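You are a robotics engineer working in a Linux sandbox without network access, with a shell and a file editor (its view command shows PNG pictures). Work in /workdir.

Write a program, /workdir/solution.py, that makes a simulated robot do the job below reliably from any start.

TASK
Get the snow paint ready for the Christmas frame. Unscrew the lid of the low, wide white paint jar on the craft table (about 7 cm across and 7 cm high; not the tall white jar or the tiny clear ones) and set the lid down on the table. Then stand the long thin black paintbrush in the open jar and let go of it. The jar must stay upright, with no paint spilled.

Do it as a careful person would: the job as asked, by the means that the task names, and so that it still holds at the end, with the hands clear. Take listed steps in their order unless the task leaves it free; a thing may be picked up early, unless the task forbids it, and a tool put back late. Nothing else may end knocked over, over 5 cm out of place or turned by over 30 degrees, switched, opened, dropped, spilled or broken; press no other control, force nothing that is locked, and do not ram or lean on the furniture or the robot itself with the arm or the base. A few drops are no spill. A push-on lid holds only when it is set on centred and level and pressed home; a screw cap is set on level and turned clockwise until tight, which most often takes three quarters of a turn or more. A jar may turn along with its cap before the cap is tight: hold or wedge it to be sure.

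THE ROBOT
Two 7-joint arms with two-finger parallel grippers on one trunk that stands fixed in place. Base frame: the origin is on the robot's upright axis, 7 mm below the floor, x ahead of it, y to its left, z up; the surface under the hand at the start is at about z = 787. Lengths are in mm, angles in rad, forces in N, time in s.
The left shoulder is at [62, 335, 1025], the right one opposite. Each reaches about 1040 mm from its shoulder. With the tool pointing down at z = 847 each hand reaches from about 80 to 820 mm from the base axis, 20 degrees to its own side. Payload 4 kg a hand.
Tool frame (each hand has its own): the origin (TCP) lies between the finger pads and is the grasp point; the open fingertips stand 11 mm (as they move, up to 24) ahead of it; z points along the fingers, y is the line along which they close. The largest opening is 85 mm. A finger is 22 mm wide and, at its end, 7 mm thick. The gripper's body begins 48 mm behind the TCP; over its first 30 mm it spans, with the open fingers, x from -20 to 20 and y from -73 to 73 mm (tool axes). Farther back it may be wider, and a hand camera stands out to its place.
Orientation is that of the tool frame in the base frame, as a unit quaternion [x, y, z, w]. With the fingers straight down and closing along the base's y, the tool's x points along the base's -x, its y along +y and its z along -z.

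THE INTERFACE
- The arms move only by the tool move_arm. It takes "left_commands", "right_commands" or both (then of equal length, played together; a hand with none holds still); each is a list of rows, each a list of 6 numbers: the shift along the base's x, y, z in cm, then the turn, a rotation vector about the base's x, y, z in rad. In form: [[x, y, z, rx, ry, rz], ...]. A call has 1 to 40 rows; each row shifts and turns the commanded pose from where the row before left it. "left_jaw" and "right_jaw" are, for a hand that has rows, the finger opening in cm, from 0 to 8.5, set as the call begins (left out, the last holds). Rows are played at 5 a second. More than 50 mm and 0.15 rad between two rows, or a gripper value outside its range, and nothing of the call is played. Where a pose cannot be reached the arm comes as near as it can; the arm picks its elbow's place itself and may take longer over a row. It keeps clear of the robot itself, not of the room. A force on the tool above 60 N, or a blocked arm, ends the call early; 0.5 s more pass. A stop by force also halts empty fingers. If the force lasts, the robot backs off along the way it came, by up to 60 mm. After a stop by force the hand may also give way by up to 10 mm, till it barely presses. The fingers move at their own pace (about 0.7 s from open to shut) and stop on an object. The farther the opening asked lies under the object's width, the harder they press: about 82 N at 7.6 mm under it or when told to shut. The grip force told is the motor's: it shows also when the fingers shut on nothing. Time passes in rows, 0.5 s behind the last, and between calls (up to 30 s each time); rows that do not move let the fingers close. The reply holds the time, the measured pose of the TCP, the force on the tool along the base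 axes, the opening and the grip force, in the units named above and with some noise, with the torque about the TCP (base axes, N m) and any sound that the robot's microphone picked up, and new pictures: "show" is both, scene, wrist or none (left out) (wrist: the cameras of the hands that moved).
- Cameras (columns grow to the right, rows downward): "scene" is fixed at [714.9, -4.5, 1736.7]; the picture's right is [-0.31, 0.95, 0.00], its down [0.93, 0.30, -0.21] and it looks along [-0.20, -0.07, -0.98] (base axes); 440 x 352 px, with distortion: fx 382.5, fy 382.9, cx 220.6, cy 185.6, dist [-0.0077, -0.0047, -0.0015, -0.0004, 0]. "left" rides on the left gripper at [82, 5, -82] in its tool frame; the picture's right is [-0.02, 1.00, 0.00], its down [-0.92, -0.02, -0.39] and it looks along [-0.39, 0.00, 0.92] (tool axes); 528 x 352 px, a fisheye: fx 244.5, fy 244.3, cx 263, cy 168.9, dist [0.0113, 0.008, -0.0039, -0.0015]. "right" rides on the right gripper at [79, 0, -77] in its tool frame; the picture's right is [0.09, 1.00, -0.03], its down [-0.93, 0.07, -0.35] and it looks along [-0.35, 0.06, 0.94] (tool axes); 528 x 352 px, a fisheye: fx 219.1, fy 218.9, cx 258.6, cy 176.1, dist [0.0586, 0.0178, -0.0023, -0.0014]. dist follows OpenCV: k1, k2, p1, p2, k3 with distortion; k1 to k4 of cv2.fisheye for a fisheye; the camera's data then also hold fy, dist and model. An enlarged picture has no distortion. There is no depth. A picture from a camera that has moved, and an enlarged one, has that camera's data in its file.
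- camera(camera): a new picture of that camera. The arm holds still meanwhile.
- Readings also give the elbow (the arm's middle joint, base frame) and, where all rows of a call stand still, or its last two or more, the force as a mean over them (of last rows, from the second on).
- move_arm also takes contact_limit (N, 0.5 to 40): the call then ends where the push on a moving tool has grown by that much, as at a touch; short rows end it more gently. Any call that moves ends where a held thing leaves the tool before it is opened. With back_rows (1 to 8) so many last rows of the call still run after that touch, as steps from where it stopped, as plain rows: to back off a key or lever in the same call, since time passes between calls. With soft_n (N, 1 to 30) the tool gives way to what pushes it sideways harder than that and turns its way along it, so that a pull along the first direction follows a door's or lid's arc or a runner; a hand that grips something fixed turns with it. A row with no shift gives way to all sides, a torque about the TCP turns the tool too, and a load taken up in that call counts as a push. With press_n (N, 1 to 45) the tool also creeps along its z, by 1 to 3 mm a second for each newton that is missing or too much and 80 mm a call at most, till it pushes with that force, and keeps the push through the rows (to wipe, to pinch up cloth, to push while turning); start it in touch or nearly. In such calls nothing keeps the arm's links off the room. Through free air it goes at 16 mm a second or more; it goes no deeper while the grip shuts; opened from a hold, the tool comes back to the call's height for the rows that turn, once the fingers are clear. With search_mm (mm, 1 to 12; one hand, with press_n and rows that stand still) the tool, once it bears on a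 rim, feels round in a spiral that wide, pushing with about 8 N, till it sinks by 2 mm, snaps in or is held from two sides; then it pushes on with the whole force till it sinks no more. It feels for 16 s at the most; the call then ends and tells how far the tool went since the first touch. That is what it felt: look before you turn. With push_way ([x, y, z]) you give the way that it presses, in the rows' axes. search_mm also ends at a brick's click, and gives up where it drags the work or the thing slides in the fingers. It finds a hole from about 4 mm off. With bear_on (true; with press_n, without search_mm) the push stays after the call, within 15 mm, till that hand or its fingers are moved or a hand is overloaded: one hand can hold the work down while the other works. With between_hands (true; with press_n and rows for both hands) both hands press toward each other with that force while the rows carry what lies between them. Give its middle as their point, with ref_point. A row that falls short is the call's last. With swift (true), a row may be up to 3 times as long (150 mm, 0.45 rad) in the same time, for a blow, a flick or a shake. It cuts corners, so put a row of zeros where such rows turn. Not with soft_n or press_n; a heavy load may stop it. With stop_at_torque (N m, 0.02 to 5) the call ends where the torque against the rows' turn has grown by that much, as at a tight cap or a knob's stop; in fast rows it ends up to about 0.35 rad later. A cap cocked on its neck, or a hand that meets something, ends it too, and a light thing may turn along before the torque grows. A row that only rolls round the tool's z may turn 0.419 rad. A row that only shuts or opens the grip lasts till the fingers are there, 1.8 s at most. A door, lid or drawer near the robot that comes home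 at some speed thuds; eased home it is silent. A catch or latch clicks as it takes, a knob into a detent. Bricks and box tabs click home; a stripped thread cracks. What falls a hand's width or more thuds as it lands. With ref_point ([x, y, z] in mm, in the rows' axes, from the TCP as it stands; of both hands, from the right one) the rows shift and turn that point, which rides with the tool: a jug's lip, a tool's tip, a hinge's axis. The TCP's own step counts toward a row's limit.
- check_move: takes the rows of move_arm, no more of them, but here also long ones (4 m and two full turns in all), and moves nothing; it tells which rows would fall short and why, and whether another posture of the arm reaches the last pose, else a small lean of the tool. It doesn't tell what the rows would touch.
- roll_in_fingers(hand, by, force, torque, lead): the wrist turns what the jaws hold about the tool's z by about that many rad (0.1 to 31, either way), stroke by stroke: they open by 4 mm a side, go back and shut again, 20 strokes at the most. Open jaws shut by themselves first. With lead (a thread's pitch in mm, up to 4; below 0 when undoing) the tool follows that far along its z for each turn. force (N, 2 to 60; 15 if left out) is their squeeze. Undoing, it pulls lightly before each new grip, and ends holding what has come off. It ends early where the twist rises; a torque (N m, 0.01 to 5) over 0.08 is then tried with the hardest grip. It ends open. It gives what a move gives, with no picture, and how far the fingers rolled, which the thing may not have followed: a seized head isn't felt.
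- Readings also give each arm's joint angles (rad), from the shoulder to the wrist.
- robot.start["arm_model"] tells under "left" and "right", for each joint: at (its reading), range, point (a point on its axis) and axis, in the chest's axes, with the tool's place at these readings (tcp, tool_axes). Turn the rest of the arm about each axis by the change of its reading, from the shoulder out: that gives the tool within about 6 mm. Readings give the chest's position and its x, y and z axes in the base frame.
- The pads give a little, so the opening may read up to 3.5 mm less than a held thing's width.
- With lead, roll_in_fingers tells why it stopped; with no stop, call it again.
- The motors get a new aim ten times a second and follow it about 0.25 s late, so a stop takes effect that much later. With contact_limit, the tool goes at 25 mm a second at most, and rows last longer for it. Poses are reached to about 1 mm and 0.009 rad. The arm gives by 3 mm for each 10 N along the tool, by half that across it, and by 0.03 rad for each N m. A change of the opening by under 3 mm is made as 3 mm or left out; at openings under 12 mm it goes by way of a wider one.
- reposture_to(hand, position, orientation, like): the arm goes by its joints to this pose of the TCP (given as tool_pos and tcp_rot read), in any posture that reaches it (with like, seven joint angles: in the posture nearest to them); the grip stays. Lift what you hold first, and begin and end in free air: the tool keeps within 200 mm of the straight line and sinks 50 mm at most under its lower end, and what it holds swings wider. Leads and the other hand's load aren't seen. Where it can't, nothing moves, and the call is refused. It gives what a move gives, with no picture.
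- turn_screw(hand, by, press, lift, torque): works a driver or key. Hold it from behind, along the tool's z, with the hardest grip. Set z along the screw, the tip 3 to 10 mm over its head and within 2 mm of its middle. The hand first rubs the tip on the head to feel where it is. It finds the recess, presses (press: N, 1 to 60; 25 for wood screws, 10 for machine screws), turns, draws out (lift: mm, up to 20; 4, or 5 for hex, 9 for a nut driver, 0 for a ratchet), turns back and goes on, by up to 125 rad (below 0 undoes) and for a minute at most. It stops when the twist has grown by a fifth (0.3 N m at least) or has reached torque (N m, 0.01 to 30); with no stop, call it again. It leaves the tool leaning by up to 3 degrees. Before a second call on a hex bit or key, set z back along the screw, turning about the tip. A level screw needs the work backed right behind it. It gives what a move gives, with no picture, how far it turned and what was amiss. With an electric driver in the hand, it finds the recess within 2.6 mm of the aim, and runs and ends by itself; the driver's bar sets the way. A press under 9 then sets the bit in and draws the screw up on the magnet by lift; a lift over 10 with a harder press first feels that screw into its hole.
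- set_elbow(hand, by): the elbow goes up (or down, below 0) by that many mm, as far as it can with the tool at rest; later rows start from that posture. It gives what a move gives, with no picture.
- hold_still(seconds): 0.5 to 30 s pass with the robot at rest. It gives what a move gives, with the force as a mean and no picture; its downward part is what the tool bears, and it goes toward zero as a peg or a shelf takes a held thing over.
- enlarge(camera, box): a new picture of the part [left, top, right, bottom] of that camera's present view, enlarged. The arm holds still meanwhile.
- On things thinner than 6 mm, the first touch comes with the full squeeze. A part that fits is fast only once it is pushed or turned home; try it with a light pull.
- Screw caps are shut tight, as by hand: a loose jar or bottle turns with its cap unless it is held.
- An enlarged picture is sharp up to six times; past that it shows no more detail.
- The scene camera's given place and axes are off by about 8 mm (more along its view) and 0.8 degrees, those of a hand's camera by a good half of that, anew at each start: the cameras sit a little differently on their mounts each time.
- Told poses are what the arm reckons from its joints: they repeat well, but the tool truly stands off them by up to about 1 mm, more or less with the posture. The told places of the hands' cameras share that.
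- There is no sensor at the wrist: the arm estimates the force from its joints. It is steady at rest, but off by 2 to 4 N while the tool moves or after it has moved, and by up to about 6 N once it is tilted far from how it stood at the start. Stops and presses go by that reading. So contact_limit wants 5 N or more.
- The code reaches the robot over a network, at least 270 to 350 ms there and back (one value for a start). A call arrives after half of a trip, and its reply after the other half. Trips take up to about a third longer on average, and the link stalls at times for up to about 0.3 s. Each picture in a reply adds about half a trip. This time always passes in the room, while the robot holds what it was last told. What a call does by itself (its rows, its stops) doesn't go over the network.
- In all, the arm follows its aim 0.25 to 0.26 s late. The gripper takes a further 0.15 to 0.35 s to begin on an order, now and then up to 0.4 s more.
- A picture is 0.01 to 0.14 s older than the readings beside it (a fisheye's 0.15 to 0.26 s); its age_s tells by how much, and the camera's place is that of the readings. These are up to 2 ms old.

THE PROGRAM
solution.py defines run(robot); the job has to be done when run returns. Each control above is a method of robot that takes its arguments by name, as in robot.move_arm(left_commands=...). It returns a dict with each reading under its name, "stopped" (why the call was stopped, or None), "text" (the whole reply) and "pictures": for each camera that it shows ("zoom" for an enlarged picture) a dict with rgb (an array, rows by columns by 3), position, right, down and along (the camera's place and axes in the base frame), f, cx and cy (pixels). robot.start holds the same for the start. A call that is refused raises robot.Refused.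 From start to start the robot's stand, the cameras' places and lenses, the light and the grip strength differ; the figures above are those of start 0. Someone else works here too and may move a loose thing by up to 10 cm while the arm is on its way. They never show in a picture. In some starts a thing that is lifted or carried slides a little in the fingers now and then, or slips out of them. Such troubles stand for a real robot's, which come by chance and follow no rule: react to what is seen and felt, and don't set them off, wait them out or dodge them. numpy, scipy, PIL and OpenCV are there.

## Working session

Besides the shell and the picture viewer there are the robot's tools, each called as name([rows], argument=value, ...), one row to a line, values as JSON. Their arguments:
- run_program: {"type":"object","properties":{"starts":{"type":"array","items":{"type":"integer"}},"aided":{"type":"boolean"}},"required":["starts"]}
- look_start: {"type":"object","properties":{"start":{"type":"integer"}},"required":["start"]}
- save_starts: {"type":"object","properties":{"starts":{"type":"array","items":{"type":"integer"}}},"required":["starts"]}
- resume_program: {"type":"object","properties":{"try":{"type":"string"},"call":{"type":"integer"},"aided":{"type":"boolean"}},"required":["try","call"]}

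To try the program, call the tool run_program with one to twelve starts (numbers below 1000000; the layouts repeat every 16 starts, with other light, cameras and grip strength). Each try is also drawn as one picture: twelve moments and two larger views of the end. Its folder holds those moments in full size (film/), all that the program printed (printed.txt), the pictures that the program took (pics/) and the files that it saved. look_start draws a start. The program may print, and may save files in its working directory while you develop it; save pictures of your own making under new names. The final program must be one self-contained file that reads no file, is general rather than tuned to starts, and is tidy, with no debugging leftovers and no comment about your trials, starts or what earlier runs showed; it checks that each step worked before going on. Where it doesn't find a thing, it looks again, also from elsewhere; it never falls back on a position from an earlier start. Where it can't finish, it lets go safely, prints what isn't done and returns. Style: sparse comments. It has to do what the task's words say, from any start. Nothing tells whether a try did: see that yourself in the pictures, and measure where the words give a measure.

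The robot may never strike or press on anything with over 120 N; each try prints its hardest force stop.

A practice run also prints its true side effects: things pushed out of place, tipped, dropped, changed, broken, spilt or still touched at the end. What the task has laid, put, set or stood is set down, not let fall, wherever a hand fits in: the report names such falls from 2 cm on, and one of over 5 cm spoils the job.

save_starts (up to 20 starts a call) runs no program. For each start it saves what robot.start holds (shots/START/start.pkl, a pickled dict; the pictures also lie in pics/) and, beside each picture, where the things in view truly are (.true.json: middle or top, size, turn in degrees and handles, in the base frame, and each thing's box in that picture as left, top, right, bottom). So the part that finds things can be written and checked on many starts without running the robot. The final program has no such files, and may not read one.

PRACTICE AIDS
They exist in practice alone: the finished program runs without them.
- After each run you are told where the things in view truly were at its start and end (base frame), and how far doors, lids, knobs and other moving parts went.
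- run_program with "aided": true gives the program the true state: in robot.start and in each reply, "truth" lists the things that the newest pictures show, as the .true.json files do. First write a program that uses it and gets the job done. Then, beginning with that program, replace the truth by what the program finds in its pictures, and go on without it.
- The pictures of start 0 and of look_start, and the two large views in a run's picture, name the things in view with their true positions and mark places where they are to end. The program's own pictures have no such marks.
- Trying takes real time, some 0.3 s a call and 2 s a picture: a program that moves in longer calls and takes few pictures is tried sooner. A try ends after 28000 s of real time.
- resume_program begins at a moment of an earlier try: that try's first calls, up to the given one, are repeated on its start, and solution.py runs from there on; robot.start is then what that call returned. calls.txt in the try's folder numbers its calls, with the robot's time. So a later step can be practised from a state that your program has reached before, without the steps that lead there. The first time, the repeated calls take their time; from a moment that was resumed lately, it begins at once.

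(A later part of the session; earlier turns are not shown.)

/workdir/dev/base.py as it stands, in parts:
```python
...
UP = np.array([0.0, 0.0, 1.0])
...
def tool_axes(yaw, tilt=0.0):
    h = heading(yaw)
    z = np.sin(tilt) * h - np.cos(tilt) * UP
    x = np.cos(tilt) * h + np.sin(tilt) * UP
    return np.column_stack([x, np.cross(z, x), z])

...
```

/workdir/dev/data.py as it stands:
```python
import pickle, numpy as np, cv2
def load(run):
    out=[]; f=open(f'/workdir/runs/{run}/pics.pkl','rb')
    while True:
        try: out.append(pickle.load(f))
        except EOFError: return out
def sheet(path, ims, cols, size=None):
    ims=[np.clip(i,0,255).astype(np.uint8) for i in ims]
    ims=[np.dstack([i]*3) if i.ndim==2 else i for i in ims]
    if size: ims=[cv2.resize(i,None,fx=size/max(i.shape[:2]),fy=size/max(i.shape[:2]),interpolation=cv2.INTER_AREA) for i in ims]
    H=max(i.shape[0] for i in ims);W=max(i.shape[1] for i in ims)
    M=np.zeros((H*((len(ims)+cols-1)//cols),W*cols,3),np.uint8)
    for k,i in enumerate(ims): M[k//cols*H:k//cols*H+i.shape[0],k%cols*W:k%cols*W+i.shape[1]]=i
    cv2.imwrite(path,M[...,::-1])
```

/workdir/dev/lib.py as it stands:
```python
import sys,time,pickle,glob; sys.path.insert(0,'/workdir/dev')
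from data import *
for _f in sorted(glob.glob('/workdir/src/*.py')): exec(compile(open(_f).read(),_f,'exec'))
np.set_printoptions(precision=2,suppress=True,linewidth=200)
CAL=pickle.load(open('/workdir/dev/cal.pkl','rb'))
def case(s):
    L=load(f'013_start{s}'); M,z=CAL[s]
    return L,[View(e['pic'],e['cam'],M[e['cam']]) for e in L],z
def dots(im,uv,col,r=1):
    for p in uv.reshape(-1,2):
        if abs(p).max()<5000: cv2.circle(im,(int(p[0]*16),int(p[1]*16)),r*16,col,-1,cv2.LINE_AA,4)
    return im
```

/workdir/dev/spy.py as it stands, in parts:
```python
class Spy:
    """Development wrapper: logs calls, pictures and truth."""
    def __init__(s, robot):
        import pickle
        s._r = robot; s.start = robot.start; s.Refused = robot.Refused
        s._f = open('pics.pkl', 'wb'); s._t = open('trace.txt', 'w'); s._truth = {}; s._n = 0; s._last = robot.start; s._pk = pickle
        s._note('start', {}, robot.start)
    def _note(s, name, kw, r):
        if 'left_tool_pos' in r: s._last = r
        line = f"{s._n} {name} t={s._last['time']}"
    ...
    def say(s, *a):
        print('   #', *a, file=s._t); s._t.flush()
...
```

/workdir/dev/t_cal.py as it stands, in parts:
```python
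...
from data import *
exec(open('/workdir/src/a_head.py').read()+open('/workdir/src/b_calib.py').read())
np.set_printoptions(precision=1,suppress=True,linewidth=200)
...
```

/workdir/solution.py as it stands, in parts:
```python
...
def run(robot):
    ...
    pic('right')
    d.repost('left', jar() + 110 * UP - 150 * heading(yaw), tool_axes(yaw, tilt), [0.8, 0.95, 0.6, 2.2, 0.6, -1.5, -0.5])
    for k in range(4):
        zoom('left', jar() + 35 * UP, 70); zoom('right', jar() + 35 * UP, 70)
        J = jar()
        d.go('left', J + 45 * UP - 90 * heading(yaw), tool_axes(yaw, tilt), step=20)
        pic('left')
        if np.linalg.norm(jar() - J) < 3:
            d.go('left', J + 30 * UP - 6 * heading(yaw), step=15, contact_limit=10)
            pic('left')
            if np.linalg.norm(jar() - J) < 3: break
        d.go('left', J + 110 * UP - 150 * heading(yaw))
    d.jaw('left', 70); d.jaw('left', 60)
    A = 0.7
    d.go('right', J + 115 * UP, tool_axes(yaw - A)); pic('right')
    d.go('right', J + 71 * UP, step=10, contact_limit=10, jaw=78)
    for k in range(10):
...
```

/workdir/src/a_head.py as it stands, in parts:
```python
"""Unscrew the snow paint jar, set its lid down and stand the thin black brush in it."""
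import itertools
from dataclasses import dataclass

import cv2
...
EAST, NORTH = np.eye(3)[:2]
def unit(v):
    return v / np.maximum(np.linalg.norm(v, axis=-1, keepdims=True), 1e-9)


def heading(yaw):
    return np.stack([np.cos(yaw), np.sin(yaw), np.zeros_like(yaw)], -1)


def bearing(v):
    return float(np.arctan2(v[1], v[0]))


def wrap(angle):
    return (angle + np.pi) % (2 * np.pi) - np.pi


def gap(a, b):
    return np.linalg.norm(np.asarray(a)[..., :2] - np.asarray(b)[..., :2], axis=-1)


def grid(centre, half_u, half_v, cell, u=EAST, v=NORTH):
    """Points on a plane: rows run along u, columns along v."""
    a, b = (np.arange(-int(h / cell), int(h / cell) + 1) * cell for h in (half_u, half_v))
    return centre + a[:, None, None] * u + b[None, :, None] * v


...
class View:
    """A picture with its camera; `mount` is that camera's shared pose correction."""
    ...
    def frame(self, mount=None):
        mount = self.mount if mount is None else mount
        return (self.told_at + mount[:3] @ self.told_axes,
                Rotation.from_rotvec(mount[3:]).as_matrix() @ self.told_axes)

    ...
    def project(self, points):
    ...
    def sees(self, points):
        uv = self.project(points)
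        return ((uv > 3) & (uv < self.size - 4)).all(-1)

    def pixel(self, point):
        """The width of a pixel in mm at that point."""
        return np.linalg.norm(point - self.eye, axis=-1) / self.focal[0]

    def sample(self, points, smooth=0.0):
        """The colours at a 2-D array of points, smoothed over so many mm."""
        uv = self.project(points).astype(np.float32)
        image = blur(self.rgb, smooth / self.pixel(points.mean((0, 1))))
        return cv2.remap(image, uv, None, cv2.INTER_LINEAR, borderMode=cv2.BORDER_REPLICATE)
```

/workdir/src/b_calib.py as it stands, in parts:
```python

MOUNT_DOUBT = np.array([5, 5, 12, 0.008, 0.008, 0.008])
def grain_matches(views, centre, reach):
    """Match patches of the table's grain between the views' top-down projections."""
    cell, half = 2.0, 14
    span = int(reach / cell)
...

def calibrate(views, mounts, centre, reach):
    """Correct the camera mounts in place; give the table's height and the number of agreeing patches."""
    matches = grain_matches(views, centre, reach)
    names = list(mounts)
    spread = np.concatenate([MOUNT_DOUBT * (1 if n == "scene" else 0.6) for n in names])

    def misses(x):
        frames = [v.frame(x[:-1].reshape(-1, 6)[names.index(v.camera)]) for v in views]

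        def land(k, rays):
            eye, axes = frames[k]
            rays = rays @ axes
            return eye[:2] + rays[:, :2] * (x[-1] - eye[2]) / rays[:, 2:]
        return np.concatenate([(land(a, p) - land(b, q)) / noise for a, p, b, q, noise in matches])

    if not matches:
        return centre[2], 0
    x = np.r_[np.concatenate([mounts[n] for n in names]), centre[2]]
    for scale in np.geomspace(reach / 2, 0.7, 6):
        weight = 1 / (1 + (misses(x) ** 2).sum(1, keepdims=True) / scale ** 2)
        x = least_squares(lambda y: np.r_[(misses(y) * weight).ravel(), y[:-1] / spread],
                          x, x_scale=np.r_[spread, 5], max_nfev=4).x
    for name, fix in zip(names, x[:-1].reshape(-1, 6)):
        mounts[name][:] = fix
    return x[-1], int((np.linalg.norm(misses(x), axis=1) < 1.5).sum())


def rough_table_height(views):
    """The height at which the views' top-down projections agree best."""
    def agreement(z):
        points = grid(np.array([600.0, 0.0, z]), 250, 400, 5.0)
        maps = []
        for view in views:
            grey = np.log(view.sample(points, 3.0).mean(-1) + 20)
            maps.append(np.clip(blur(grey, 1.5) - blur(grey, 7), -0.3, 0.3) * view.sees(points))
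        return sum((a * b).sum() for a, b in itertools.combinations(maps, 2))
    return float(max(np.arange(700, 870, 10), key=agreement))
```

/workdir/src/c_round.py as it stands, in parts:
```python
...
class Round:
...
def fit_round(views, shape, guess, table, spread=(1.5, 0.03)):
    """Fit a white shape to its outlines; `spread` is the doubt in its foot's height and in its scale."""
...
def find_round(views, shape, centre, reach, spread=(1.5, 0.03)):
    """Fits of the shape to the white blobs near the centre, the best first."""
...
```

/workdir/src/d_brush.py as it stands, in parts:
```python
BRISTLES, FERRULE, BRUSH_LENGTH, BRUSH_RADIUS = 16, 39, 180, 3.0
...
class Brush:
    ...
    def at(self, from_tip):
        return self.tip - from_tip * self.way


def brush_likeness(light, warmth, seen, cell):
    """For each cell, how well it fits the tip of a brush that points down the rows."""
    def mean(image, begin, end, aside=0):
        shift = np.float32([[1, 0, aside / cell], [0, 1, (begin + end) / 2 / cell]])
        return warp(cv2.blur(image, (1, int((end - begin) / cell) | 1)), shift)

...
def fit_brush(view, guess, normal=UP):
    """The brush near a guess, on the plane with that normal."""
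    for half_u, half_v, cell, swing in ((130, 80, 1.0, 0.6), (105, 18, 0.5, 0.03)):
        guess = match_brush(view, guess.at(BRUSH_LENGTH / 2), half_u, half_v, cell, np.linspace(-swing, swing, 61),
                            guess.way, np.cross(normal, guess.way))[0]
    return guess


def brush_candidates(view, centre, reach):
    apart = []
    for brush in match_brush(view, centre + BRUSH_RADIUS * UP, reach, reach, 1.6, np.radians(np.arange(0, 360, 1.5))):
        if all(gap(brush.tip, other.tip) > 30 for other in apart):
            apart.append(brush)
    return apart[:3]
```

```bash
cd /workdir/dev && cat > t_held.py <<'EOF'
from lib import *
from base import tool_axes
ims=[]
for s in range(1,13):
    L,V,z=case(s); out=[]
    R0=tool_axes(0,np.radians(40)); way=R0.T@EAST; tip=np.array([-11,0,23.6])+R0.T@np.array([105,0,3.])
    for k in (39,40,44,47):
        st=L[k if k<47 else 45]['state']; p=np.array(st['right_tool_pos']); R=Rotation.from_quat(st['right_tcp_rot']).as_matrix()
        g=Brush(p+R@tip,R@way); f=fit_brush(V[k],g,R[:,1]); o=L[k]['truth']['fine paintbrush']
        out.append(f"| {f.score:.2f} {np.round(f.at(90)-o['centre'],1)} {np.degrees(np.arccos(-f.way[2])):.1f}")
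        if k in(40,47):
            im=V[k].sample(grid(f.at(90),25,110,0.55,np.cross(R[:,1],f.way),f.way)); ims.append(im)
    print(s,*out)
sheet('/workdir/v/a.png',ims,4)
EOF
python3 t_held.py
```

```text
1 | 0.21 [-1.2 -0.7 -0. ] 38.3 | 0.28 [-0.8 -0.5  1. ] 36.4 | 0.29 [ 0.5 -0.3 -0.3] 36.7 | 0.01 [-13.6  -7.4  14.9] 41.9
2 | 0.21 [0.2 0.  2.1] 35.8 | 0.25 [-0.2 -0.1  1.8] 35.4 | 0.35 [0.  0.1 0.5] 35.6 | 0.02 [-12.   -4.7  13. ] 41.0
3 | 0.22 [-0.1 -0.5  0.6] 37.4 | 0.28 [-0.5 -0.7 -1.4] 36.7 | 0.34 [-0.4 -1.  -0.9] 37.4 | 0.04 [-13.3  -6.9  12.3] 39.5
4 | 0.23 [-0.3  0.6  1.6] 36.8 | 0.25 [-1.   0.3  1. ] 36.4 | 0.32 [-0.5 -0.7 -0.1] 36.9 | 0.02 [-11.5  -3.9  10.8] 42.7
5 | 0.22 [-0.1  1.5  0.8] 36.8 | 0.25 [ 0.2  1.7 -0.7] 36.2 | 0.25 [ 0.6  0.8 -0.3] 36.6 | 0.02 [-9.5 -4.8  8.2] 43.7
6 | 0.21 [ 0.3 -0.3  2.3] 37.0 | 0.28 [ 0.4 -0.2  0.5] 36.4 | 0.29 [ 0.9 -0.7  1. ] 36.8 | 0.02 [-9.7 -6.8  7.7] 47.6
7 | 0.16 [0.6 0.  1.2] 37.1 | 0.13 [-0.4 -0.5  1. ] 36.6 | 0.17 [-0.3 -0.6  0.7] 36.3 | 0.01 [-11.6  -9.7  11.9] 43.9
8 | 0.23 [0.3 0.4 0.8] 36.5 | 0.24 [-0.4  0.   0.3] 36.0 | 0.29 [-0.2  0.1  0.4] 36.4 | 0.02 [-13.8  -8.8  13.6] 42.1
9 | 0.21 [0.4 0.6 1.7] 37.2 | 0.22 [0.8 0.8 0.2] 37.0 | 0.24 [1.  0.8 0.4] 37.4 | 0.02 [-10.1  -6.5   7.3] 47.6
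10 | 0.22 [-0.3 -0.6  1.7] 37.2 | 0.29 [-0.7 -0.8  0.7] 36.7 | 0.33 [-0.6 -0.4  0.8] 37.5 | 0.02 [-13.4  -6.2  13.7] 41.4
11 | 0.14 [-2.2 -1.2  0.7] 38.0 | 0.21 [-1.1 -0.6 -0.1] 36.1 | 0.23 [-0.  -0.  -0.6] 36.6 | 0.02 [-11.1  -5.3   8.5] 43.6
12 | 0.29 [0.4 0.8 2.4] 31.4 | 0.39 [0.  0.6 2.2] 31.3 | 0.39 [ 0.3 -0.4  1.3] 32.2 | 0.00 [  8.8  -1.4 121.3] 12.2
```

View /workdir/v/a.png

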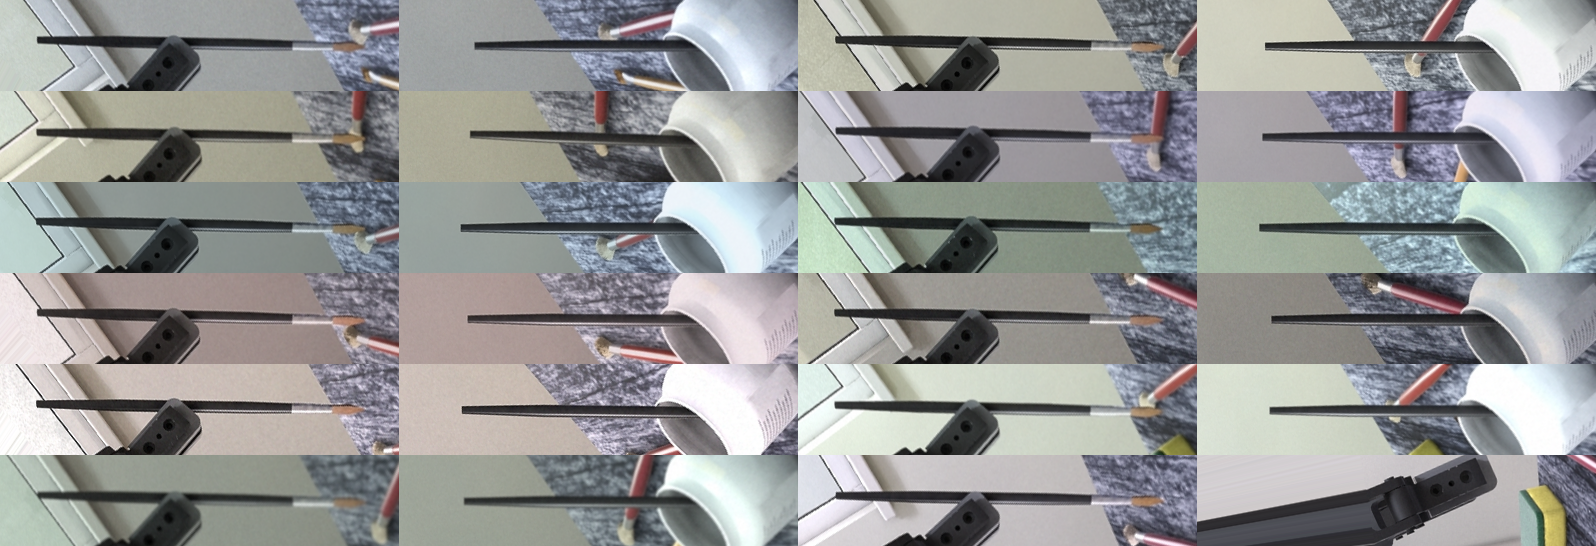

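```bash
cd /workdir && python3 - <<'EOF'
p='src/b_calib.py'; s=open(p).read()
a=s.index('def calibrate'); b=s.index('def rough_table_height')
s=s[:a]+'''def calibrate(views, mounts, centre, reach):
    """Correct the camera mounts in place; give the points of the table top on which the views agree."""
    matches = grain_matches(views, centre, reach)
    if not matches:
        return np.empty((0, 3))
    names = list(mounts)
    doubt = np.concatenate([MOUNT_DOUBT * (1 if name == "scene" else 0.6) for name in names])

    def landings(x):
        frames = [view.frame(x[:-1].reshape(-1, 6)[names.index(view.camera)]) for view in views]

        def land(k, rays):
            eye, axes = frames[k]
            rays = rays @ axes
            return eye + rays * (x[-1] - eye[2]) / rays[:, 2:]
        return np.concatenate([[land(a, p), land(b, q)] for a, p, b, q, _ in matches], 1)

    def misses(x):
        return np.subtract(*landings(x))[:, :2] / noise

    noise = np.concatenate([match[-1] for match in matches])
    x = np.r_[np.concatenate([mounts[name] for name in names]), centre[2]]
    for scale in np.geomspace(reach / 2, 0.7, 6):
        weight = 1 / (1 + (misses(x) ** 2).sum(1, keepdims=True) / scale ** 2)
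        x = least_squares(lambda y: np.r_[(misses(y) * weight).ravel(), y[:-1] / doubt],
                          x, x_scale=np.r_[doubt, 5], max_nfev=4).x
    for name, fix in zip(names, x[:-1].reshape(-1, 6)):
        mounts[name][:] = fix
    return landings(x)[0, np.linalg.norm(misses(x), axis=1) < 1.5]


'''+s[b:]+'''
def free_room(views, table_points):
    """Points on the table top, and how far each is from any thing or edge."""
    cell = 3.0
    points = grid(table_points.mean(0), 400, 550, cell)
    top = np.zeros(points.shape[:2], np.uint8)
    cv2.fillConvexPoly(top, cv2.convexHull(np.int32((table_points - points[0, 0])[:, 1::-1] / cell)), 1)
    bare = top > 0
    for view in views:
        seen = view.sees(points) & (top > 0)
        red, green, blue = cv2.split(np.log(view.sample(points, 2.0) + 15))
        light, tint = (red + green + blue) / 3, np.dstack([red - blue, green - blue])
        coloured = np.linalg.norm(tint - np.median(tint[seen], 0), axis=-1) > 0.25
        pale = light > np.median(light[seen]) + 0.75
        bare &= ~(seen & ndimage.binary_opening(coloured | pale, np.ones((2, 2))))
    return points[bare], cell * ndimage.distance_transform_edt(bare)[bare]

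'''
s=s.replace('''MOUNT_DOUBT = np.array([5, 5, 12, 0.008, 0.008, 0.008])
''','''MOUNT_DOUBT = np.array([5, 5, 12, 0.008, 0.008, 0.008])


''')
open(p,'w').write(s)
p='src/d_brush.py'; s=open(p).read()
s+='''
def handle_shows(views, jar):
    """How clearly a dark thin handle leans out of the open jar."""
    yaws, leans = (a.reshape(-1, 1) for a in np.meshgrid(np.arange(0, 2 * np.pi, 0.03), np.arange(0.5, 1.0, 0.015)))
    outward = np.sin(leans)[..., None] * heading(yaws) + np.cos(leans)[..., None] * UP
    points = jar.foot + jar.scale * (22.5 * heading(yaws) + 58 * UP) + outward * np.arange(20, 95, 3)[:, None]
    contrasts = []
    for view in views:
        aside = 6 * unit(np.cross(outward, points - view.eye))
        left, core, right = (np.log(view.sample(points + k * aside, 0.8).mean(-1) + 10) for k in (-1, 0, 1))
        contrasts.append(np.median((np.minimum(left, right) - core) * view.sees(points), 1))
    return np.sum(contrasts, 0).max()

'''
open(p,'w').write(s)
EOF
cat > dev/t_free.py <<'EOF'
from lib import *
ims=[]
for s in range(1,13):
    L,V,z=case(s); M=CAL[s][0]
    vs=[V[k] for k in (0,1,2,9,10)]
    tp=calibrate(vs,M,np.array([600,0,z]),6)
    P,room=free_room(vs[:4],tp)
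    G=grid(np.array([600,0,z]),350,500,2.5); im=V[0].sample(G).astype(np.uint8)
    ij=np.round((P-G[0,0])[:,:2]/2.5).astype(int); ok=(ij>=0).all(1)&(ij<im.shape[:2]).all(1)
    im[ij[ok,0],ij[ok,1],1]=np.where(room[ok]>60,255,150)
    ims.append(im)
    o=L[47]['truth']['snow paint jar']; jar=fit_round([V[47],V[48]],OPEN_JAR,Round(np.r_[o['centre'][:2],z]),z)
    print(s,round(jar.score,2),np.array([handle_shows([V[k] for k in ks],jar) for ks in ((47,),(48,),(50,),(47,48,50),(29,),(0,),(25,),(29,25,4))]))
sheet('/workdir/v/a.png',ims,4)
EOF
cd dev && python3 t_free.py
```

```text
1 0.91 [1.24 0.21 0.53 1.46 0.12 0.47 0.05 0.38]
2 0.92 [1.   0.15 0.37 0.88 0.1  0.33 0.09 0.3 ]
3 0.94 [1.05 0.2  0.31 1.04 0.06 0.33 0.1  0.17]
4 0.89 [0.93 0.29 0.37 1.23 0.11 0.23 0.11 0.29]
5 0.94 [1.03 0.33 0.3  1.19 0.16 0.24 0.13 0.26]
6 0.78 [1.13 0.47 0.33 1.39 0.17 0.43 0.08 0.3 ]
7 0.9 [0.99 0.18 0.38 0.95 0.11 0.36 0.06 0.42]
8 0.92 [1.01 0.18 1.18 2.01 0.22 0.2  0.12 0.12]
9 0.94 [1.13 0.29 0.27 1.44 0.11 0.19 0.11 0.16]
10 0.94 [1.19 0.16 0.47 1.61 0.09 0.19 0.11 0.16]
11 0.94 [0.9  0.15 0.27 0.85 0.08 0.16 0.08 0.16]
12 0.94 [0.86 0.19 0.24 0.86 0.16 0.16 0.12 0.19]
```

View /workdir/v/a.png

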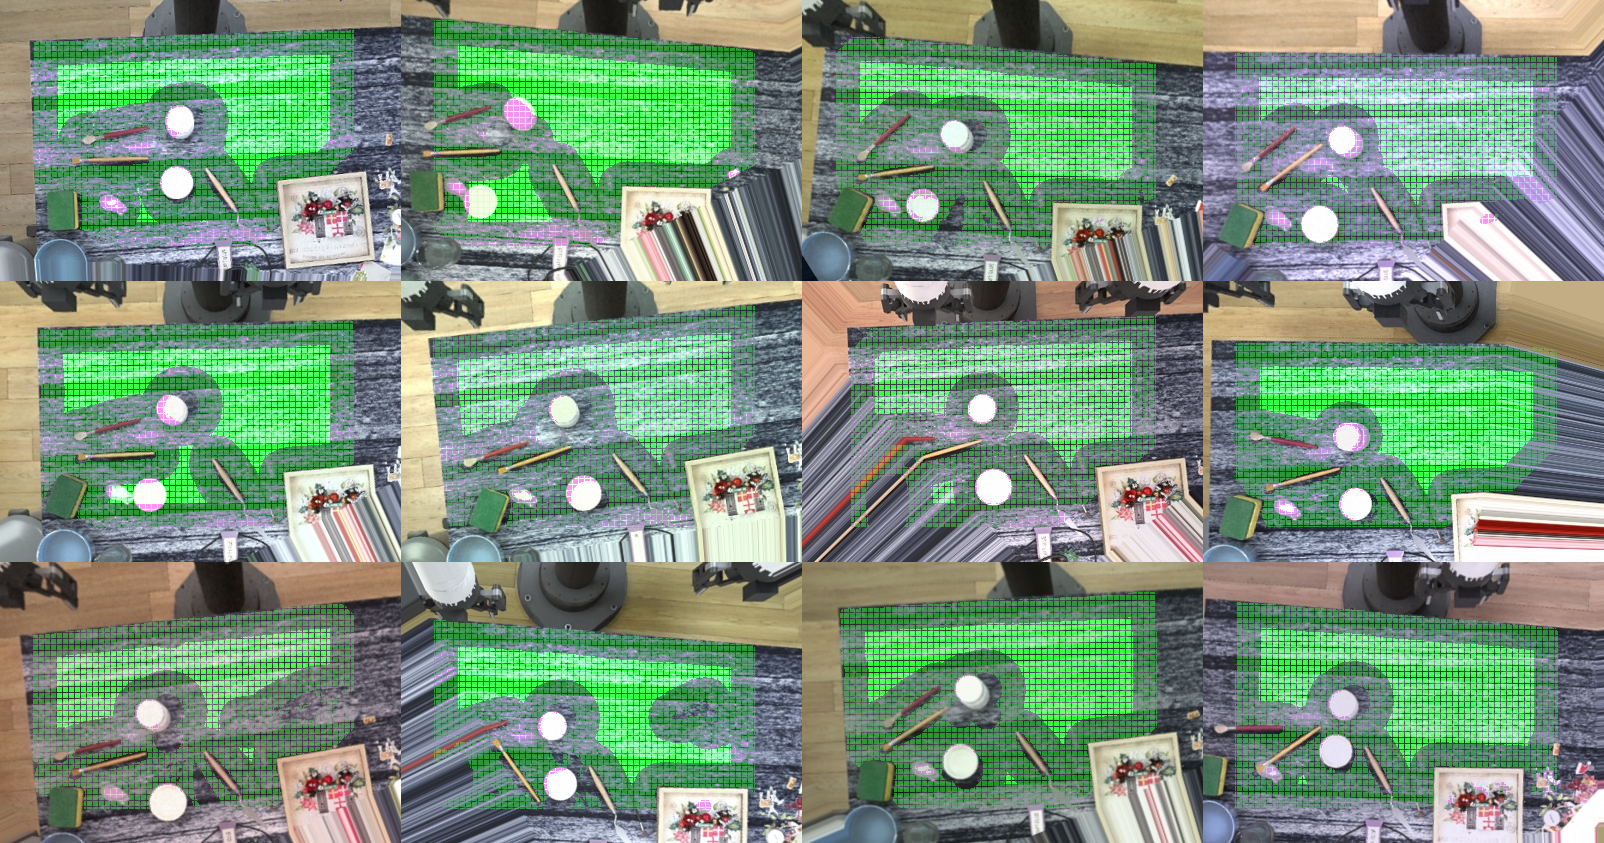

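```bash
cd /workdir && python3 - <<'EOF'
p='src/b_calib.py'; s=open(p).read()
s=s.replace("pale = light > np.median(light[seen]) + 0.75","pale = light > np.percentile(light[seen], [50, 99.8]) @ [0.3, 0.7]")
open(p,'w').write(s)
p='src/d_brush.py'; s=open(p).read()
a=s.index('def handle_shows')
s=s[:a]+'''def handle_contrast(view, jar):
    """How clearly a thin dark handle leans out of the open jar."""
    yaws, leans = (a.reshape(-1, 1) for a in np.meshgrid(np.arange(0, 2 * np.pi, 0.03), np.arange(0.5, 1.0, 0.015)))
    outward = np.sin(leans)[..., None] * heading(yaws) + np.cos(leans)[..., None] * UP
    points = jar.foot + jar.scale * (22.5 * heading(yaws) + 58 * UP) + outward * np.arange(20, 95, 3)[:, None]
    aside = 6 * unit(np.cross(outward, points - view.eye))
    left, core, right = (np.log(view.sample(points + k * aside, 0.8).mean(-1) + 10) for k in (-1, 0, 1))
    return np.median((np.minimum(left, right) - core) * view.sees(points), 1).max()

'''
open(p,'w').write(s)
EOF
cat > src/e_robot.py <<'EOF'

CAMERAS = "scene", "left", "right"
WRIST, REACH, WIDE_OPEN = 310, 708, 85
PAD_CORNER = np.array([-11, 0, 23.6])
POSTURES = {"left": [0.8, 0.95, 0.6, 2.2, 0.6, -1.5, -0.5], "right": [0.1, 0.7, -0.5, 1.3, 0.4, 1.3, -1.3]}


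class Trouble(Exception):
    """A step can't be done."""


def tool_axes(yaw, tilt):
    """Jaws level, fingers tilted from straight down toward the yaw."""
    ahead = heading(yaw)
    x, z = np.cos(tilt) * ahead + np.sin(tilt) * UP, np.sin(tilt) * ahead - np.cos(tilt) * UP
    return np.column_stack([x, np.cross(z, x), z])


def row(rise=0.0, turn=0.0):
    return [0, 0, rise / 10, 0, 0, turn]


class Hand:
    """One arm and its gripper; `readings` is shared between the hands."""

    def __init__(self, robot, readings, name):
        self.robot, self.readings, self.name = robot, readings, name
        side = 1 if name == "left" else -1
        self.shoulder = np.array([62, 335 * side, 1025])
        self.middle_yaw = -0.5 * side
        self.jaw = WIDE_OPEN
        self.postured = False

    @property
    def position(self):
        return np.array(self.readings[f"{self.name}_tool_pos"], float)

    @property
    def axes(self):
        return Rotation.from_quat(self.readings[f"{self.name}_tcp_rot"]).as_matrix()

    @property
    def attitude(self):
        x, y, z = self.axes.T
        return np.array([self.middle_yaw + wrap(bearing(y) + np.pi / 2 - self.middle_yaw), np.arctan2(x[2], -z[2])])

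    @property
    def opening(self):
        return self.readings[f"{self.name}_opening"]

    @property
    def holds(self):
        return self.opening > self.jaw + 2 and self.readings[f"{self.name}_grasp_force"] > 5

    def pull_in(self, position, attitude=(0, 0)):
        """The level shift that brings a pose within the arm's length."""
        wrist = position - WRIST * tool_axes(*attitude)[:, 2] - self.shoulder
        spare = np.sqrt(REACH ** 2 - wrist[2] ** 2) - np.linalg.norm(wrist[:2])
        return min(spare, 0) * heading(bearing(wrist))

    def rows_to(self, position, attitude, step):
        shift, swing = position - self.position, attitude - self.attitude
        roll = Rotation.from_matrix(tool_axes(*self.attitude).T @ self.axes).as_rotvec()
        count = int(max(np.linalg.norm(shift) / step, (np.linalg.norm(swing) + np.linalg.norm(roll)) / 0.13)) + 1
        frames = [Rotation.from_matrix(tool_axes(*attitude - rest * swing)) * Rotation.from_rotvec(rest * roll)
                  for rest in np.linspace(1, 0, count + 1)]
        return [np.r_[shift / count / 10, (b * a.inv()).as_rotvec()].tolist() for a, b in zip(frames, frames[1:])]

    def reaches(self, position, attitude):
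        rows = self.rows_to(position, attitude, 50)[:40]
        return "every row is in reach" in self.robot.check_move(**{f"{self.name}_commands": rows})["text"]

    def play(self, rows, jaw=None, **options):
        """Play the rows; False if a touch or a lost grip stopped them."""
        if jaw is not None:
            self.jaw = float(min(jaw, WIDE_OPEN))
            options[f"{self.name}_jaw"] = self.jaw / 10
        for first in range(0, len(rows), 40):
            self.readings.update(self.robot.move_arm(**{f"{self.name}_commands": rows[first:first + 40]}, **options))
            if self.readings["stopped"]:
                return False
        return True

    def go(self, position, attitude=None, step=35, **options):
        """Move straight to a pose; False if the tool didn't get there."""
        attitude = self.attitude if attitude is None else np.array(attitude)
        return (self.play(self.rows_to(position, attitude, step), **options)
                and np.linalg.norm(self.position - position) < 5 and np.abs(wrap(self.attitude - attitude)).max() < 0.06)

    def travel(self, position, attitude, **options):
        """Like go, through free air; the first time it also gives the arm its working posture."""
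        if not self.postured:
            with suppress(self.robot.Refused):
                self.readings.update(self.robot.reposture_to(
                    hand=self.name, position=position.tolist(), like=POSTURES[self.name],
                    orientation=Rotation.from_matrix(tool_axes(*attitude)).as_quat().tolist()))
                self.postured = True
        return self.go(position, attitude, **options)

    def rise_to(self, height):
        return self.position[2] > height - 5 or self.go(np.r_[self.position[:2], height], step=15)

    def lower_to_touch(self, height):
        self.go(np.r_[self.position[:2], height], step=2, contact_limit=6)

    def set_jaw(self, width):
        self.play([row()], jaw=width)


class Eyes:
    """The cameras, and what they tell of the table."""

    def __init__(self, robot):
        self.robot = robot
        self.mounts = {camera: np.zeros(6) for camera in CAMERAS}
        self.overview = [self.view(robot.start, camera) for camera in CAMERAS]
        self.middle = np.array([600, 0, rough_table_height(self.overview)])
        self.table_points = None

    @property
    def table(self):
        return self.middle[2]

    def view(self, reply, camera):
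        pictures = reply["pictures"]
        return View(pictures.get("zoom") or pictures[camera], camera, self.mounts[camera])

    def look(self, camera):
        return self.view(self.robot.camera(camera=camera), camera)

    def look_at(self, camera, point, radius):
        wide = self.look(camera)
        half = radius / wide.pixel(point)
        if half > 150 or not wide.sees(point):
            return wide
        middle = np.clip(wide.project(point), half, wide.size - half)
        box = np.r_[middle - half, middle + half].astype(int).tolist()
        return self.view(self.robot.enlarge(camera=camera, box=box), camera)

    def measure_table(self, more_views, reaches):
        for reach in reaches:
            points = calibrate(self.overview + more_views, self.mounts, self.middle, reach)
            if len(points) < 20:
                raise Trouble("the cameras don't agree on the table top")
            self.table_points, self.middle[2] = points, points[0, 2]

EOF
cat > src/f_job.py <<'EOF'

GOOD_ROUND, GOOD_BRUSH = 0.72, 0.1
SAFE_HEIGHT = 125
HOLD_TILT, WATCH_TILT, BRUSH_LEAN = np.radians([72, 80, 39])
HALF_STROKE, THREAD_PITCH = 0.7, 4.0
BRUSH_GRIP = 105
BRUSH_GRASPS = np.radians([(0, 42), (0, 52), (0, 62), (0, 30), (180, 0), (180, 15)])
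LOOKOUTS = ((450, -300, 260), (0.5, 0.6)), ((560, -100, 240), (0.4, 0.7)), ((480, -250, 280), (-0.6, 0.2))


class Job:
    """The left hand holds the jar and later watches; the right one takes the lid and the brush."""

    def __init__(self, robot):
        readings = dict(robot.start)
        self.left, self.right = Hand(robot, readings, "left"), Hand(robot, readings, "right")
        self.eyes = Eyes(robot)
        self.jar = self.lid = None

    def looks_around(self):
        """Views from all cameras: from where the hands are, then from elsewhere."""
        yield [self.eyes.look(camera) for camera in CAMERAS]
        for place, attitude in LOOKOUTS:
            self.right.rise_to(self.eyes.table + 200)
            self.right.travel(np.add(place, self.eyes.table * UP), attitude)
            yield [self.eyes.look(camera) for camera in CAMERAS]

    def sight_round(self, shape, guess, cameras):
        views = [self.eyes.look_at(camera, guess.foot + shape[1].mean() * UP, 80) for camera in cameras]
        return fit_round(views, shape, guess, guess.foot[2])

    def search_round(self, shape, centre, reach):
        for views in self.looks_around():
            for guess in find_round(views, shape, centre, reach, (4, 0.03))[:3]:
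                fit = guess if guess.score > 0.85 else self.sight_round(shape, guess, CAMERAS)
                say('search', guess, fit)
                if fit.score > GOOD_ROUND:
                    return fit
        return None

    def track_jar(self, shape):
        """Look at the jar anew; give how far it is from where it was thought to be."""
        before = Round(np.r_[self.jar.foot[:2], self.eyes.table], self.jar.scale)
        jar = self.sight_round(shape, before, ("left", "right"))
        say('jar', jar)
        if jar.score < GOOD_ROUND:
            jar = self.search_round(shape, before.foot, 250)
        if jar is None:
            raise Trouble("the jar is no longer to be seen")
        self.jar = jar
        return gap(jar.foot, before.foot)

    def above_jar(self, height):
        return self.jar.foot + height * self.jar.scale * UP

    def side_yaw(self, back):
        """The yaw at which the left hand, so far back from the jar, points at it with an uncramped arm."""
        for yaw in bearing(self.jar.foot - self.left.shoulder) - np.arange(0.25, 1.0, 0.01):
            if gap(self.jar.foot - (back + WRIST) * heading(yaw), self.left.shoulder) > 290:
                break
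        return yaw

    def watch_jar(self):
        yaw = self.side_yaw(300)
        self.left.travel(self.above_jar(120) - 300 * heading(yaw), (yaw, WATCH_TILT))

    def find_jar(self):
        self.eyes.measure_table([], (40, 10))
        self.jar = self.search_round(SHUT_JAR, self.eyes.middle, 450)
        if self.jar is None:
            raise Trouble("the jar is not to be seen")

    def stand_by(self):
        yaw, above = self.side_yaw(150), self.above_jar(170)
        self.right.travel(above + self.right.pull_in(above), (yaw, 0))
        self.left.travel(self.above_jar(110) - 150 * heading(yaw), (yaw, HOLD_TILT), jaw=WIDE_OPEN)
        return yaw

    def back_off_left(self, distance):
        self.left.set_jaw(WIDE_OPEN)
        self.left.go(self.left.position - distance * self.left.axes[:, 2], step=20)

    def hold_jar(self):
        self.stand_by()
        views = [self.eyes.look("left"), self.eyes.look("right")]
        self.eyes.measure_table(views, (16, 6))
        say('table', self.eyes.table, len(self.eyes.table_points))
        for _ in range(5):
            self.track_jar(SHUT_JAR)
            yaw = self.stand_by()
            for back, height, options in ((90, 45, {}), (6, 30, {"contact_limit": 10})):
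                target = self.above_jar(height) - back * heading(yaw)
                if not self.left.go(target, (yaw, HOLD_TILT), 20, **options) or self.track_jar(SHUT_JAR) > 4:
                    break
            else:
                self.left.set_jaw(71 * self.jar.scale)
                self.left.set_jaw(58 * self.jar.scale)
                if self.left.holds:
                    return
            self.back_off_left(150 - back)
        raise Trouble("the left hand can't take hold of the jar")

    def bring_jar_in_reach(self):
        shift, start = self.right.pull_in(self.above_jar(100)), self.left.position
        if shift.any():
            self.left.go(start + 12 * UP, step=5)
            self.left.go(start + 12 * UP + shift, step=10)
            self.left.lower_to_touch(start[2] - 1)
            self.jar.foot += shift
            self.track_jar(SHUT_JAR)

    def lid_lifts_off(self):
        """Pull lightly: a lid that is still on the thread takes the other hand along."""
        def apart():
            return self.right.position[2] - self.left.position[2]
        before = apart()
        self.right.play([row(3.5)] * 2 + [row()] * 2)
        say('pull', apart() - before)
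        if apart() - before > 4.5:
            return True
        self.right.play([row(-3.5)] * 2)
        return False

    def unscrew_lid(self):
        self.hold_jar()
        self.bring_jar_in_reach()
        start, width = (self.left.attitude[0] - HALF_STROKE, 0), 64 * self.jar.scale
        self.right.go(self.above_jar(105), start, jaw=width + 15)
        if not self.right.go(self.above_jar(66) + 5 * UP, start, 10, contact_limit=10):
            raise Trouble("the fingers don't get round the lid")
        turn = HALF_STROKE / 5
        for stroke in range(16):
            if stroke == 8:
                self.left.set_jaw(0)
                self.right.go(self.above_jar(66) + 7 * UP, start, 5, contact_limit=10)
            self.right.play([row()] + [row(THREAD_PITCH * turn / (2 * np.pi), turn)] * 10,
                            jaw=width - 9 if stroke < 8 else 0)
            if not (self.right.holds and self.left.holds):
                raise Trouble("a hand has lost its grip on the jar or the lid")
            if stroke >= 3 and self.lid_lifts_off():
                self.right.go(self.above_jar(95), step=5, contact_limit=12)
                return
            self.right.play([row()] + [row(0, -turn)] * 10, jaw=width + 12)
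        raise Trouble("the lid doesn't come off")

    def free_spot(self, need, avoid):
        """A bare place on the table near the right hand, with that much room."""
        points, room = free_room(self.eyes.overview, self.eyes.table_points)
        for taken in avoid:
            room = np.minimum(room, gap(points, taken) - 55)
        distance = gap(points, self.right.shoulder)
        cost = (10 * np.maximum(need - room, 0) + 10 * np.maximum(np.abs(distance - 490) - 170, 0)
                + gap(points, self.right.position) + 0.3 * distance)
        return points[cost.argmin()]

    def put_down(self, spot, height):
        """Carry what the right hand holds to the spot and let go at the touch; `height` is the expected TCP height."""
        hand = self.right
        if hand.holds:
            hand.go(np.r_[spot[:2], hand.position[2]], step=20)
        if hand.holds:
            hand.go(spot + (height + 18) * UP, step=10, contact_limit=8)
        if hand.holds and not hand.readings["stopped"]:
            hand.lower_to_touch(spot[2] + height - 12)
        kept = hand.holds
        hand.set_jaw(hand.opening + 16)
        hand.rise_to(self.eyes.table + 150)
        return kept

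    def set_lid_down(self):
        self.back_off_left(85)
        self.watch_jar()
        tried = [self.jar.foot]
        for _ in range(4):
            spot = self.free_spot(65, tried)
            kept = self.put_down(spot, 20)
            self.right.set_jaw(WIDE_OPEN)
            self.lid = self.sight_round(LID_TOP, Round(spot, self.jar.scale), ("right", "left"))
            say('lid', kept, spot, self.lid)
            if kept and self.lid.score > GOOD_ROUND and abs(self.lid.foot[2] - spot[2]) < 4:
                return
            if kept:
                tried.append(spot)
            self.pick_lid()
        raise Trouble("the lid doesn't come to lie on the table")

    def pick_lid(self):
        lid = self.search_round(LID_TOP, self.jar.foot, 350)
        if lid is None:
            raise Trouble("the lid is not to be seen")
        self.right.travel(lid.foot + 130 * UP, (0, 0))
        lid = self.sight_round(LID_TOP, lid, ("right", "left"))
        yaw = wrap(2 * bearing(lid.foot - self.jar.foot)) / 2
        self.right.go(lid.foot + 90 * UP, (yaw, 0), jaw=80)
        self.right.go(lid.foot + 20 * UP, (yaw, 0), 10, contact_limit=8)
        self.right.set_jaw(64 * self.jar.scale - 9)
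        self.right.rise_to(lid.foot[2] + 45)

    def search_brush(self):
        for views in self.looks_around():
            for view in views:
                for guess in brush_candidates(view, self.eyes.middle + 80 * EAST, 400):
                    if guess.score > 0.04:
                        brush = self.sight_brush(view.camera, guess)
                        say('brush', view.camera, guess, brush)
                        if brush.score > 1.5 * GOOD_BRUSH:
                            return brush
        raise Trouble("the brush is not to be seen")

    def sight_brush(self, camera, guess, normal=UP):
        return fit_brush(self.eyes.look_at(camera, guess.at(BRUSH_LENGTH / 2), 125), guess, normal)

    def pick_pose(self, brush, grasp):
        attitude = grasp + [bearing(brush.way), 0]
        attitude[0] = self.right.middle_yaw + wrap(attitude[0] - self.right.middle_yaw)
        return brush.at(BRUSH_GRIP) - BRUSH_RADIUS * UP - tool_axes(*attitude) @ PAD_CORNER, attitude

    def stand_pose(self, held, back=0.0, lift=0.0):
        """The pose in which the held brush leans on the rim with its tip in the jar's far corner."""
        slant = np.arctan2(held.way[0], held.way[2])
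        attitude = self.side_yaw(300) + np.pi / 2, np.sign(slant) * BRUSH_LEAN - slant
        axes = tool_axes(*attitude)
        way = axes @ held.way
        tip = self.above_jar(4.5) + 23 * self.jar.scale * heading(bearing(way))
        return tip - back * way + lift * UP - axes @ held.tip, attitude

    def choose_grasp(self, brush):
        for grasp in BRUSH_GRASPS:
            position, attitude = self.pick_pose(brush, grasp)
            held = brush.seen_from(position, tool_axes(*attitude))
            if not (self.right.pull_in(position, attitude).any() or self.right.pull_in(*self.stand_pose(held)).any()):
                if self.right.reaches(position, attitude):
                    return grasp
        raise Trouble("the brush lies out of reach")

    def pick_brush(self):
        """Give the brush in the tool's frame, or None if it wasn't caught."""
        hand, brush = self.right, self.search_brush()
        grasp = self.choose_grasp(brush)
        for height in (100, 40):
            position, attitude = self.pick_pose(brush, grasp)
            back = 0.75 * height * np.sin(attitude[1]) * heading(attitude[0])
            hand.travel(position + height * UP - back, attitude, jaw=65)
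            brush = self.sight_brush("right", brush)
            say('over brush', brush)
            if brush.score < GOOD_BRUSH or gap(self.pick_pose(brush, grasp)[0], position) > 25:
                return None
        position, attitude = self.pick_pose(brush, grasp)
        hand.go(position + 30 * UP, attitude, 15, jaw=24)
        if not hand.go(position + 8 * UP, attitude, 10, contact_limit=8):
            return None
        hand.lower_to_touch(position[2] - 7)
        hand.set_jaw(0)
        held = brush.seen_from(hand.position, hand.axes)
        held.tip[1] = held.way[1] = 0
        return held if hand.holds and hand.opening < 12 else None

    def sight_held(self, held):
        position, axes = self.right.position, self.right.axes
        brush = self.sight_brush("left", Brush(position + axes @ held.tip, unit(axes @ held.way)), axes[:, 1])
        say('held', brush, brush.seen_from(position, axes))
        return brush.seen_from(position, axes) if brush.score > GOOD_BRUSH / 2 else held

    def dip_brush(self, held):
        """Bring the held brush into the jar; False if it is lost on the way."""
        hand = self.right
        for _ in range(5):
            self.watch_jar()
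            hand.rise_to(self.eyes.table + SAFE_HEIGHT - 10)
            for back, lift in ((100, 5), (62, 12)):
                if hand.holds:
                    hand.go(*self.stand_pose(held, back, lift), step=20)
                if not hand.holds:
                    return False
                moved = self.track_jar(OPEN_JAR)
                held = self.sight_held(held)
                if moved > 10:
                    break
            else:
                position, attitude = self.stand_pose(held)
                hand.go(position, attitude, 5, contact_limit=6)
                if not hand.holds or np.linalg.norm(hand.position - position) < 10:
                    return True
                hand.go(*self.stand_pose(held, 75, 12), step=10)
            hand.rise_to(hand.position[2] + 25)
        raise Trouble("the brush doesn't go into the jar")

    def brush_stands(self):
        self.track_jar(OPEN_JAR)
        contrast = handle_contrast(self.eyes.look_at("left", self.above_jar(70), 140), self.jar)
        say('stands', contrast)
        return contrast > 0.45

    def stand_brush(self):
        for _ in range(8):
            held = self.pick_brush()
            if held:
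                self.dip_brush(held)
            self.right.set_jaw(14)
            self.right.set_jaw(45)
            self.right.rise_to(max(self.right.position[2] + 65, self.eyes.table + SAFE_HEIGHT))
            if held and self.brush_stands():
                return
        raise Trouble("the brush doesn't stay in the fingers or in the jar")

    def clear_hands(self):
        """Set down what is still held and take both hands away."""
        if self.left.holds:
            self.right.set_jaw(WIDE_OPEN)
            self.right.rise_to(self.eyes.table + 170)
            self.back_off_left(120)
        if self.right.holds:
            self.right.rise_to(self.eyes.table + 190)
            self.put_down(self.free_spot(110, [self.jar.foot]), 25)
        self.right.rise_to(self.eyes.table + 190)
        place, attitude = LOOKOUTS[0]
        self.right.go(np.add(place, self.eyes.table * UP), (self.right.attitude[0], 0))


def run(robot):
    job = Job(robot)
    steps = [("find the jar", job.find_jar), ("unscrew the lid", job.unscrew_lid),
             ("set the lid down", job.set_lid_down), ("stand the brush in the jar", job.stand_brush)]
    try:
        while steps:
            steps[0][1]()
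            steps.pop(0)
        print("Done: the lid lies on the table and the brush stands in the jar.")
    except (Trouble, robot.Refused) as trouble:
        print(f"Not done: {', '.join(name for name, _ in steps)} ({trouble}).")
    with suppress(robot.Refused):
        job.clear_hands()
EOF
python3 - <<'EOF'
p='/workdir/src/d_brush.py'; s=open(p).read()
s=s.replace('''        return self.tip - from_tip * self.way
''','''        return self.tip - from_tip * self.way

    def seen_from(self, position, axes):
        return Brush((self.tip - position) @ axes, self.way @ axes, self.score)
''')
open(p,'w').write(s)
p='/workdir/src/a_head.py'; s=open(p).read()
s=s.replace('import itertools\n','import itertools\nfrom contextlib import suppress\n')
open(p,'w').write(s)
EOF
cat > dev/build.py <<'EOF'
import sys,glob,re
mode=sys.argv[1]
s='\n\n\n'.join(open(f).read().strip('\n') for f in sorted(glob.glob('/workdir/src/*.py')))+'\n'
if mode=='final':
    s=''.join(l for l in s.splitlines(True) if not l.strip().startswith('say('))
else:
    s+=open('/workdir/dev/spy.py').read()+'''
_run = run
def run(robot):
    global say
    np.set_printoptions(precision=2, suppress=True, linewidth=200, legacy='1.25')
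    robot = Spy(robot); say = robot.say
    _run(robot)
'''
    for f in sys.argv[2:]: s+=open(f).read()
open('/workdir/solution.py','w').write(s); compile(s,'s','exec'); print(len(s.splitlines()),'lines')
EOF
python3 dev/build.py dev; python3 -c "import numpy; print(numpy.__version__)"
```

```text
898 lines
2.3.5
```

run_program(starts=[20], aided=true)

```text
start 20: the program ran to its end; ended at 167 s after 97 calls; force stops 0; side effects: none; picture: runs/014_start20/film.png
truly, at the start (base frame, mm): snow paint jar middle [613.0, -130.0, 817.0], turned -94.0 degrees; fine paintbrush middle [803.0, 41.0, 792.0], turned 22.0 degrees; snow paint jar lid middle [613.0, -130.0, 847.0], turned -94.0 degrees; soft dusting brush middle [622.0, -334.0, 794.0], turned -51.0 degrees; flat paintbrush middle [667.0, -277.0, 793.0], turned -54.0 degrees; clear wrapper middle [740.0, 63.0, 794.0], its own corners [[706.0, 68.0, 789.0], [713.0, 43.0, 789.0], [773.0, 66.0, 789.0], [769.0, 80.0, 789.0]], 72% lying open
truly, at the end (base frame, mm): snow paint jar middle [611.0, -132.0, 817.0], turned -95.0 degrees; fine paintbrush middle [583.0, -147.0, 860.0], turned 26.0 degrees; snow paint jar lid middle [574.0, -17.0, 797.0], turned -58.0 degrees; clear wrapper middle [740.0, 63.0, 794.0], its own corners [[706.0, 68.0, 789.0], [713.0, 44.0, 789.0], [773.0, 66.0, 789.0], [769.0, 81.0, 789.0]], 73% lying open; soft dusting brush middle [622.0, -334.0, 794.0], turned -51.0 degrees; flat paintbrush middle [667.0, -277.0, 793.0], turned -54.0 degrees; fox card middle [718.0, 353.0, 789.0], turned -100.0 degrees; paste spatula middle [828.0, -16.0, 796.0], turned -147.0 degrees; frosted paper sprig middle [761.0, 392.0, 789.0], turned 45.0 degrees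; paper deer cutout middle [784.0, 373.0, 790.0], turned 23.0 degrees; Christmas frame middle [862.0, 212.0, 803.0], turned -87.0 degrees; paper hat cutout middle [734.0, 470.0, 790.0], turned 101.0 degrees; sponge middle [813.0, -395.0, 805.0]; small sorting dish middle [810.0, -199.0, 802.0], turned -98.0 degrees; paper leaf middle [811.0, 418.0, 789.0], turned -36.0 degrees
Done: the lid lies on the table and the brush stands in the jar.
```

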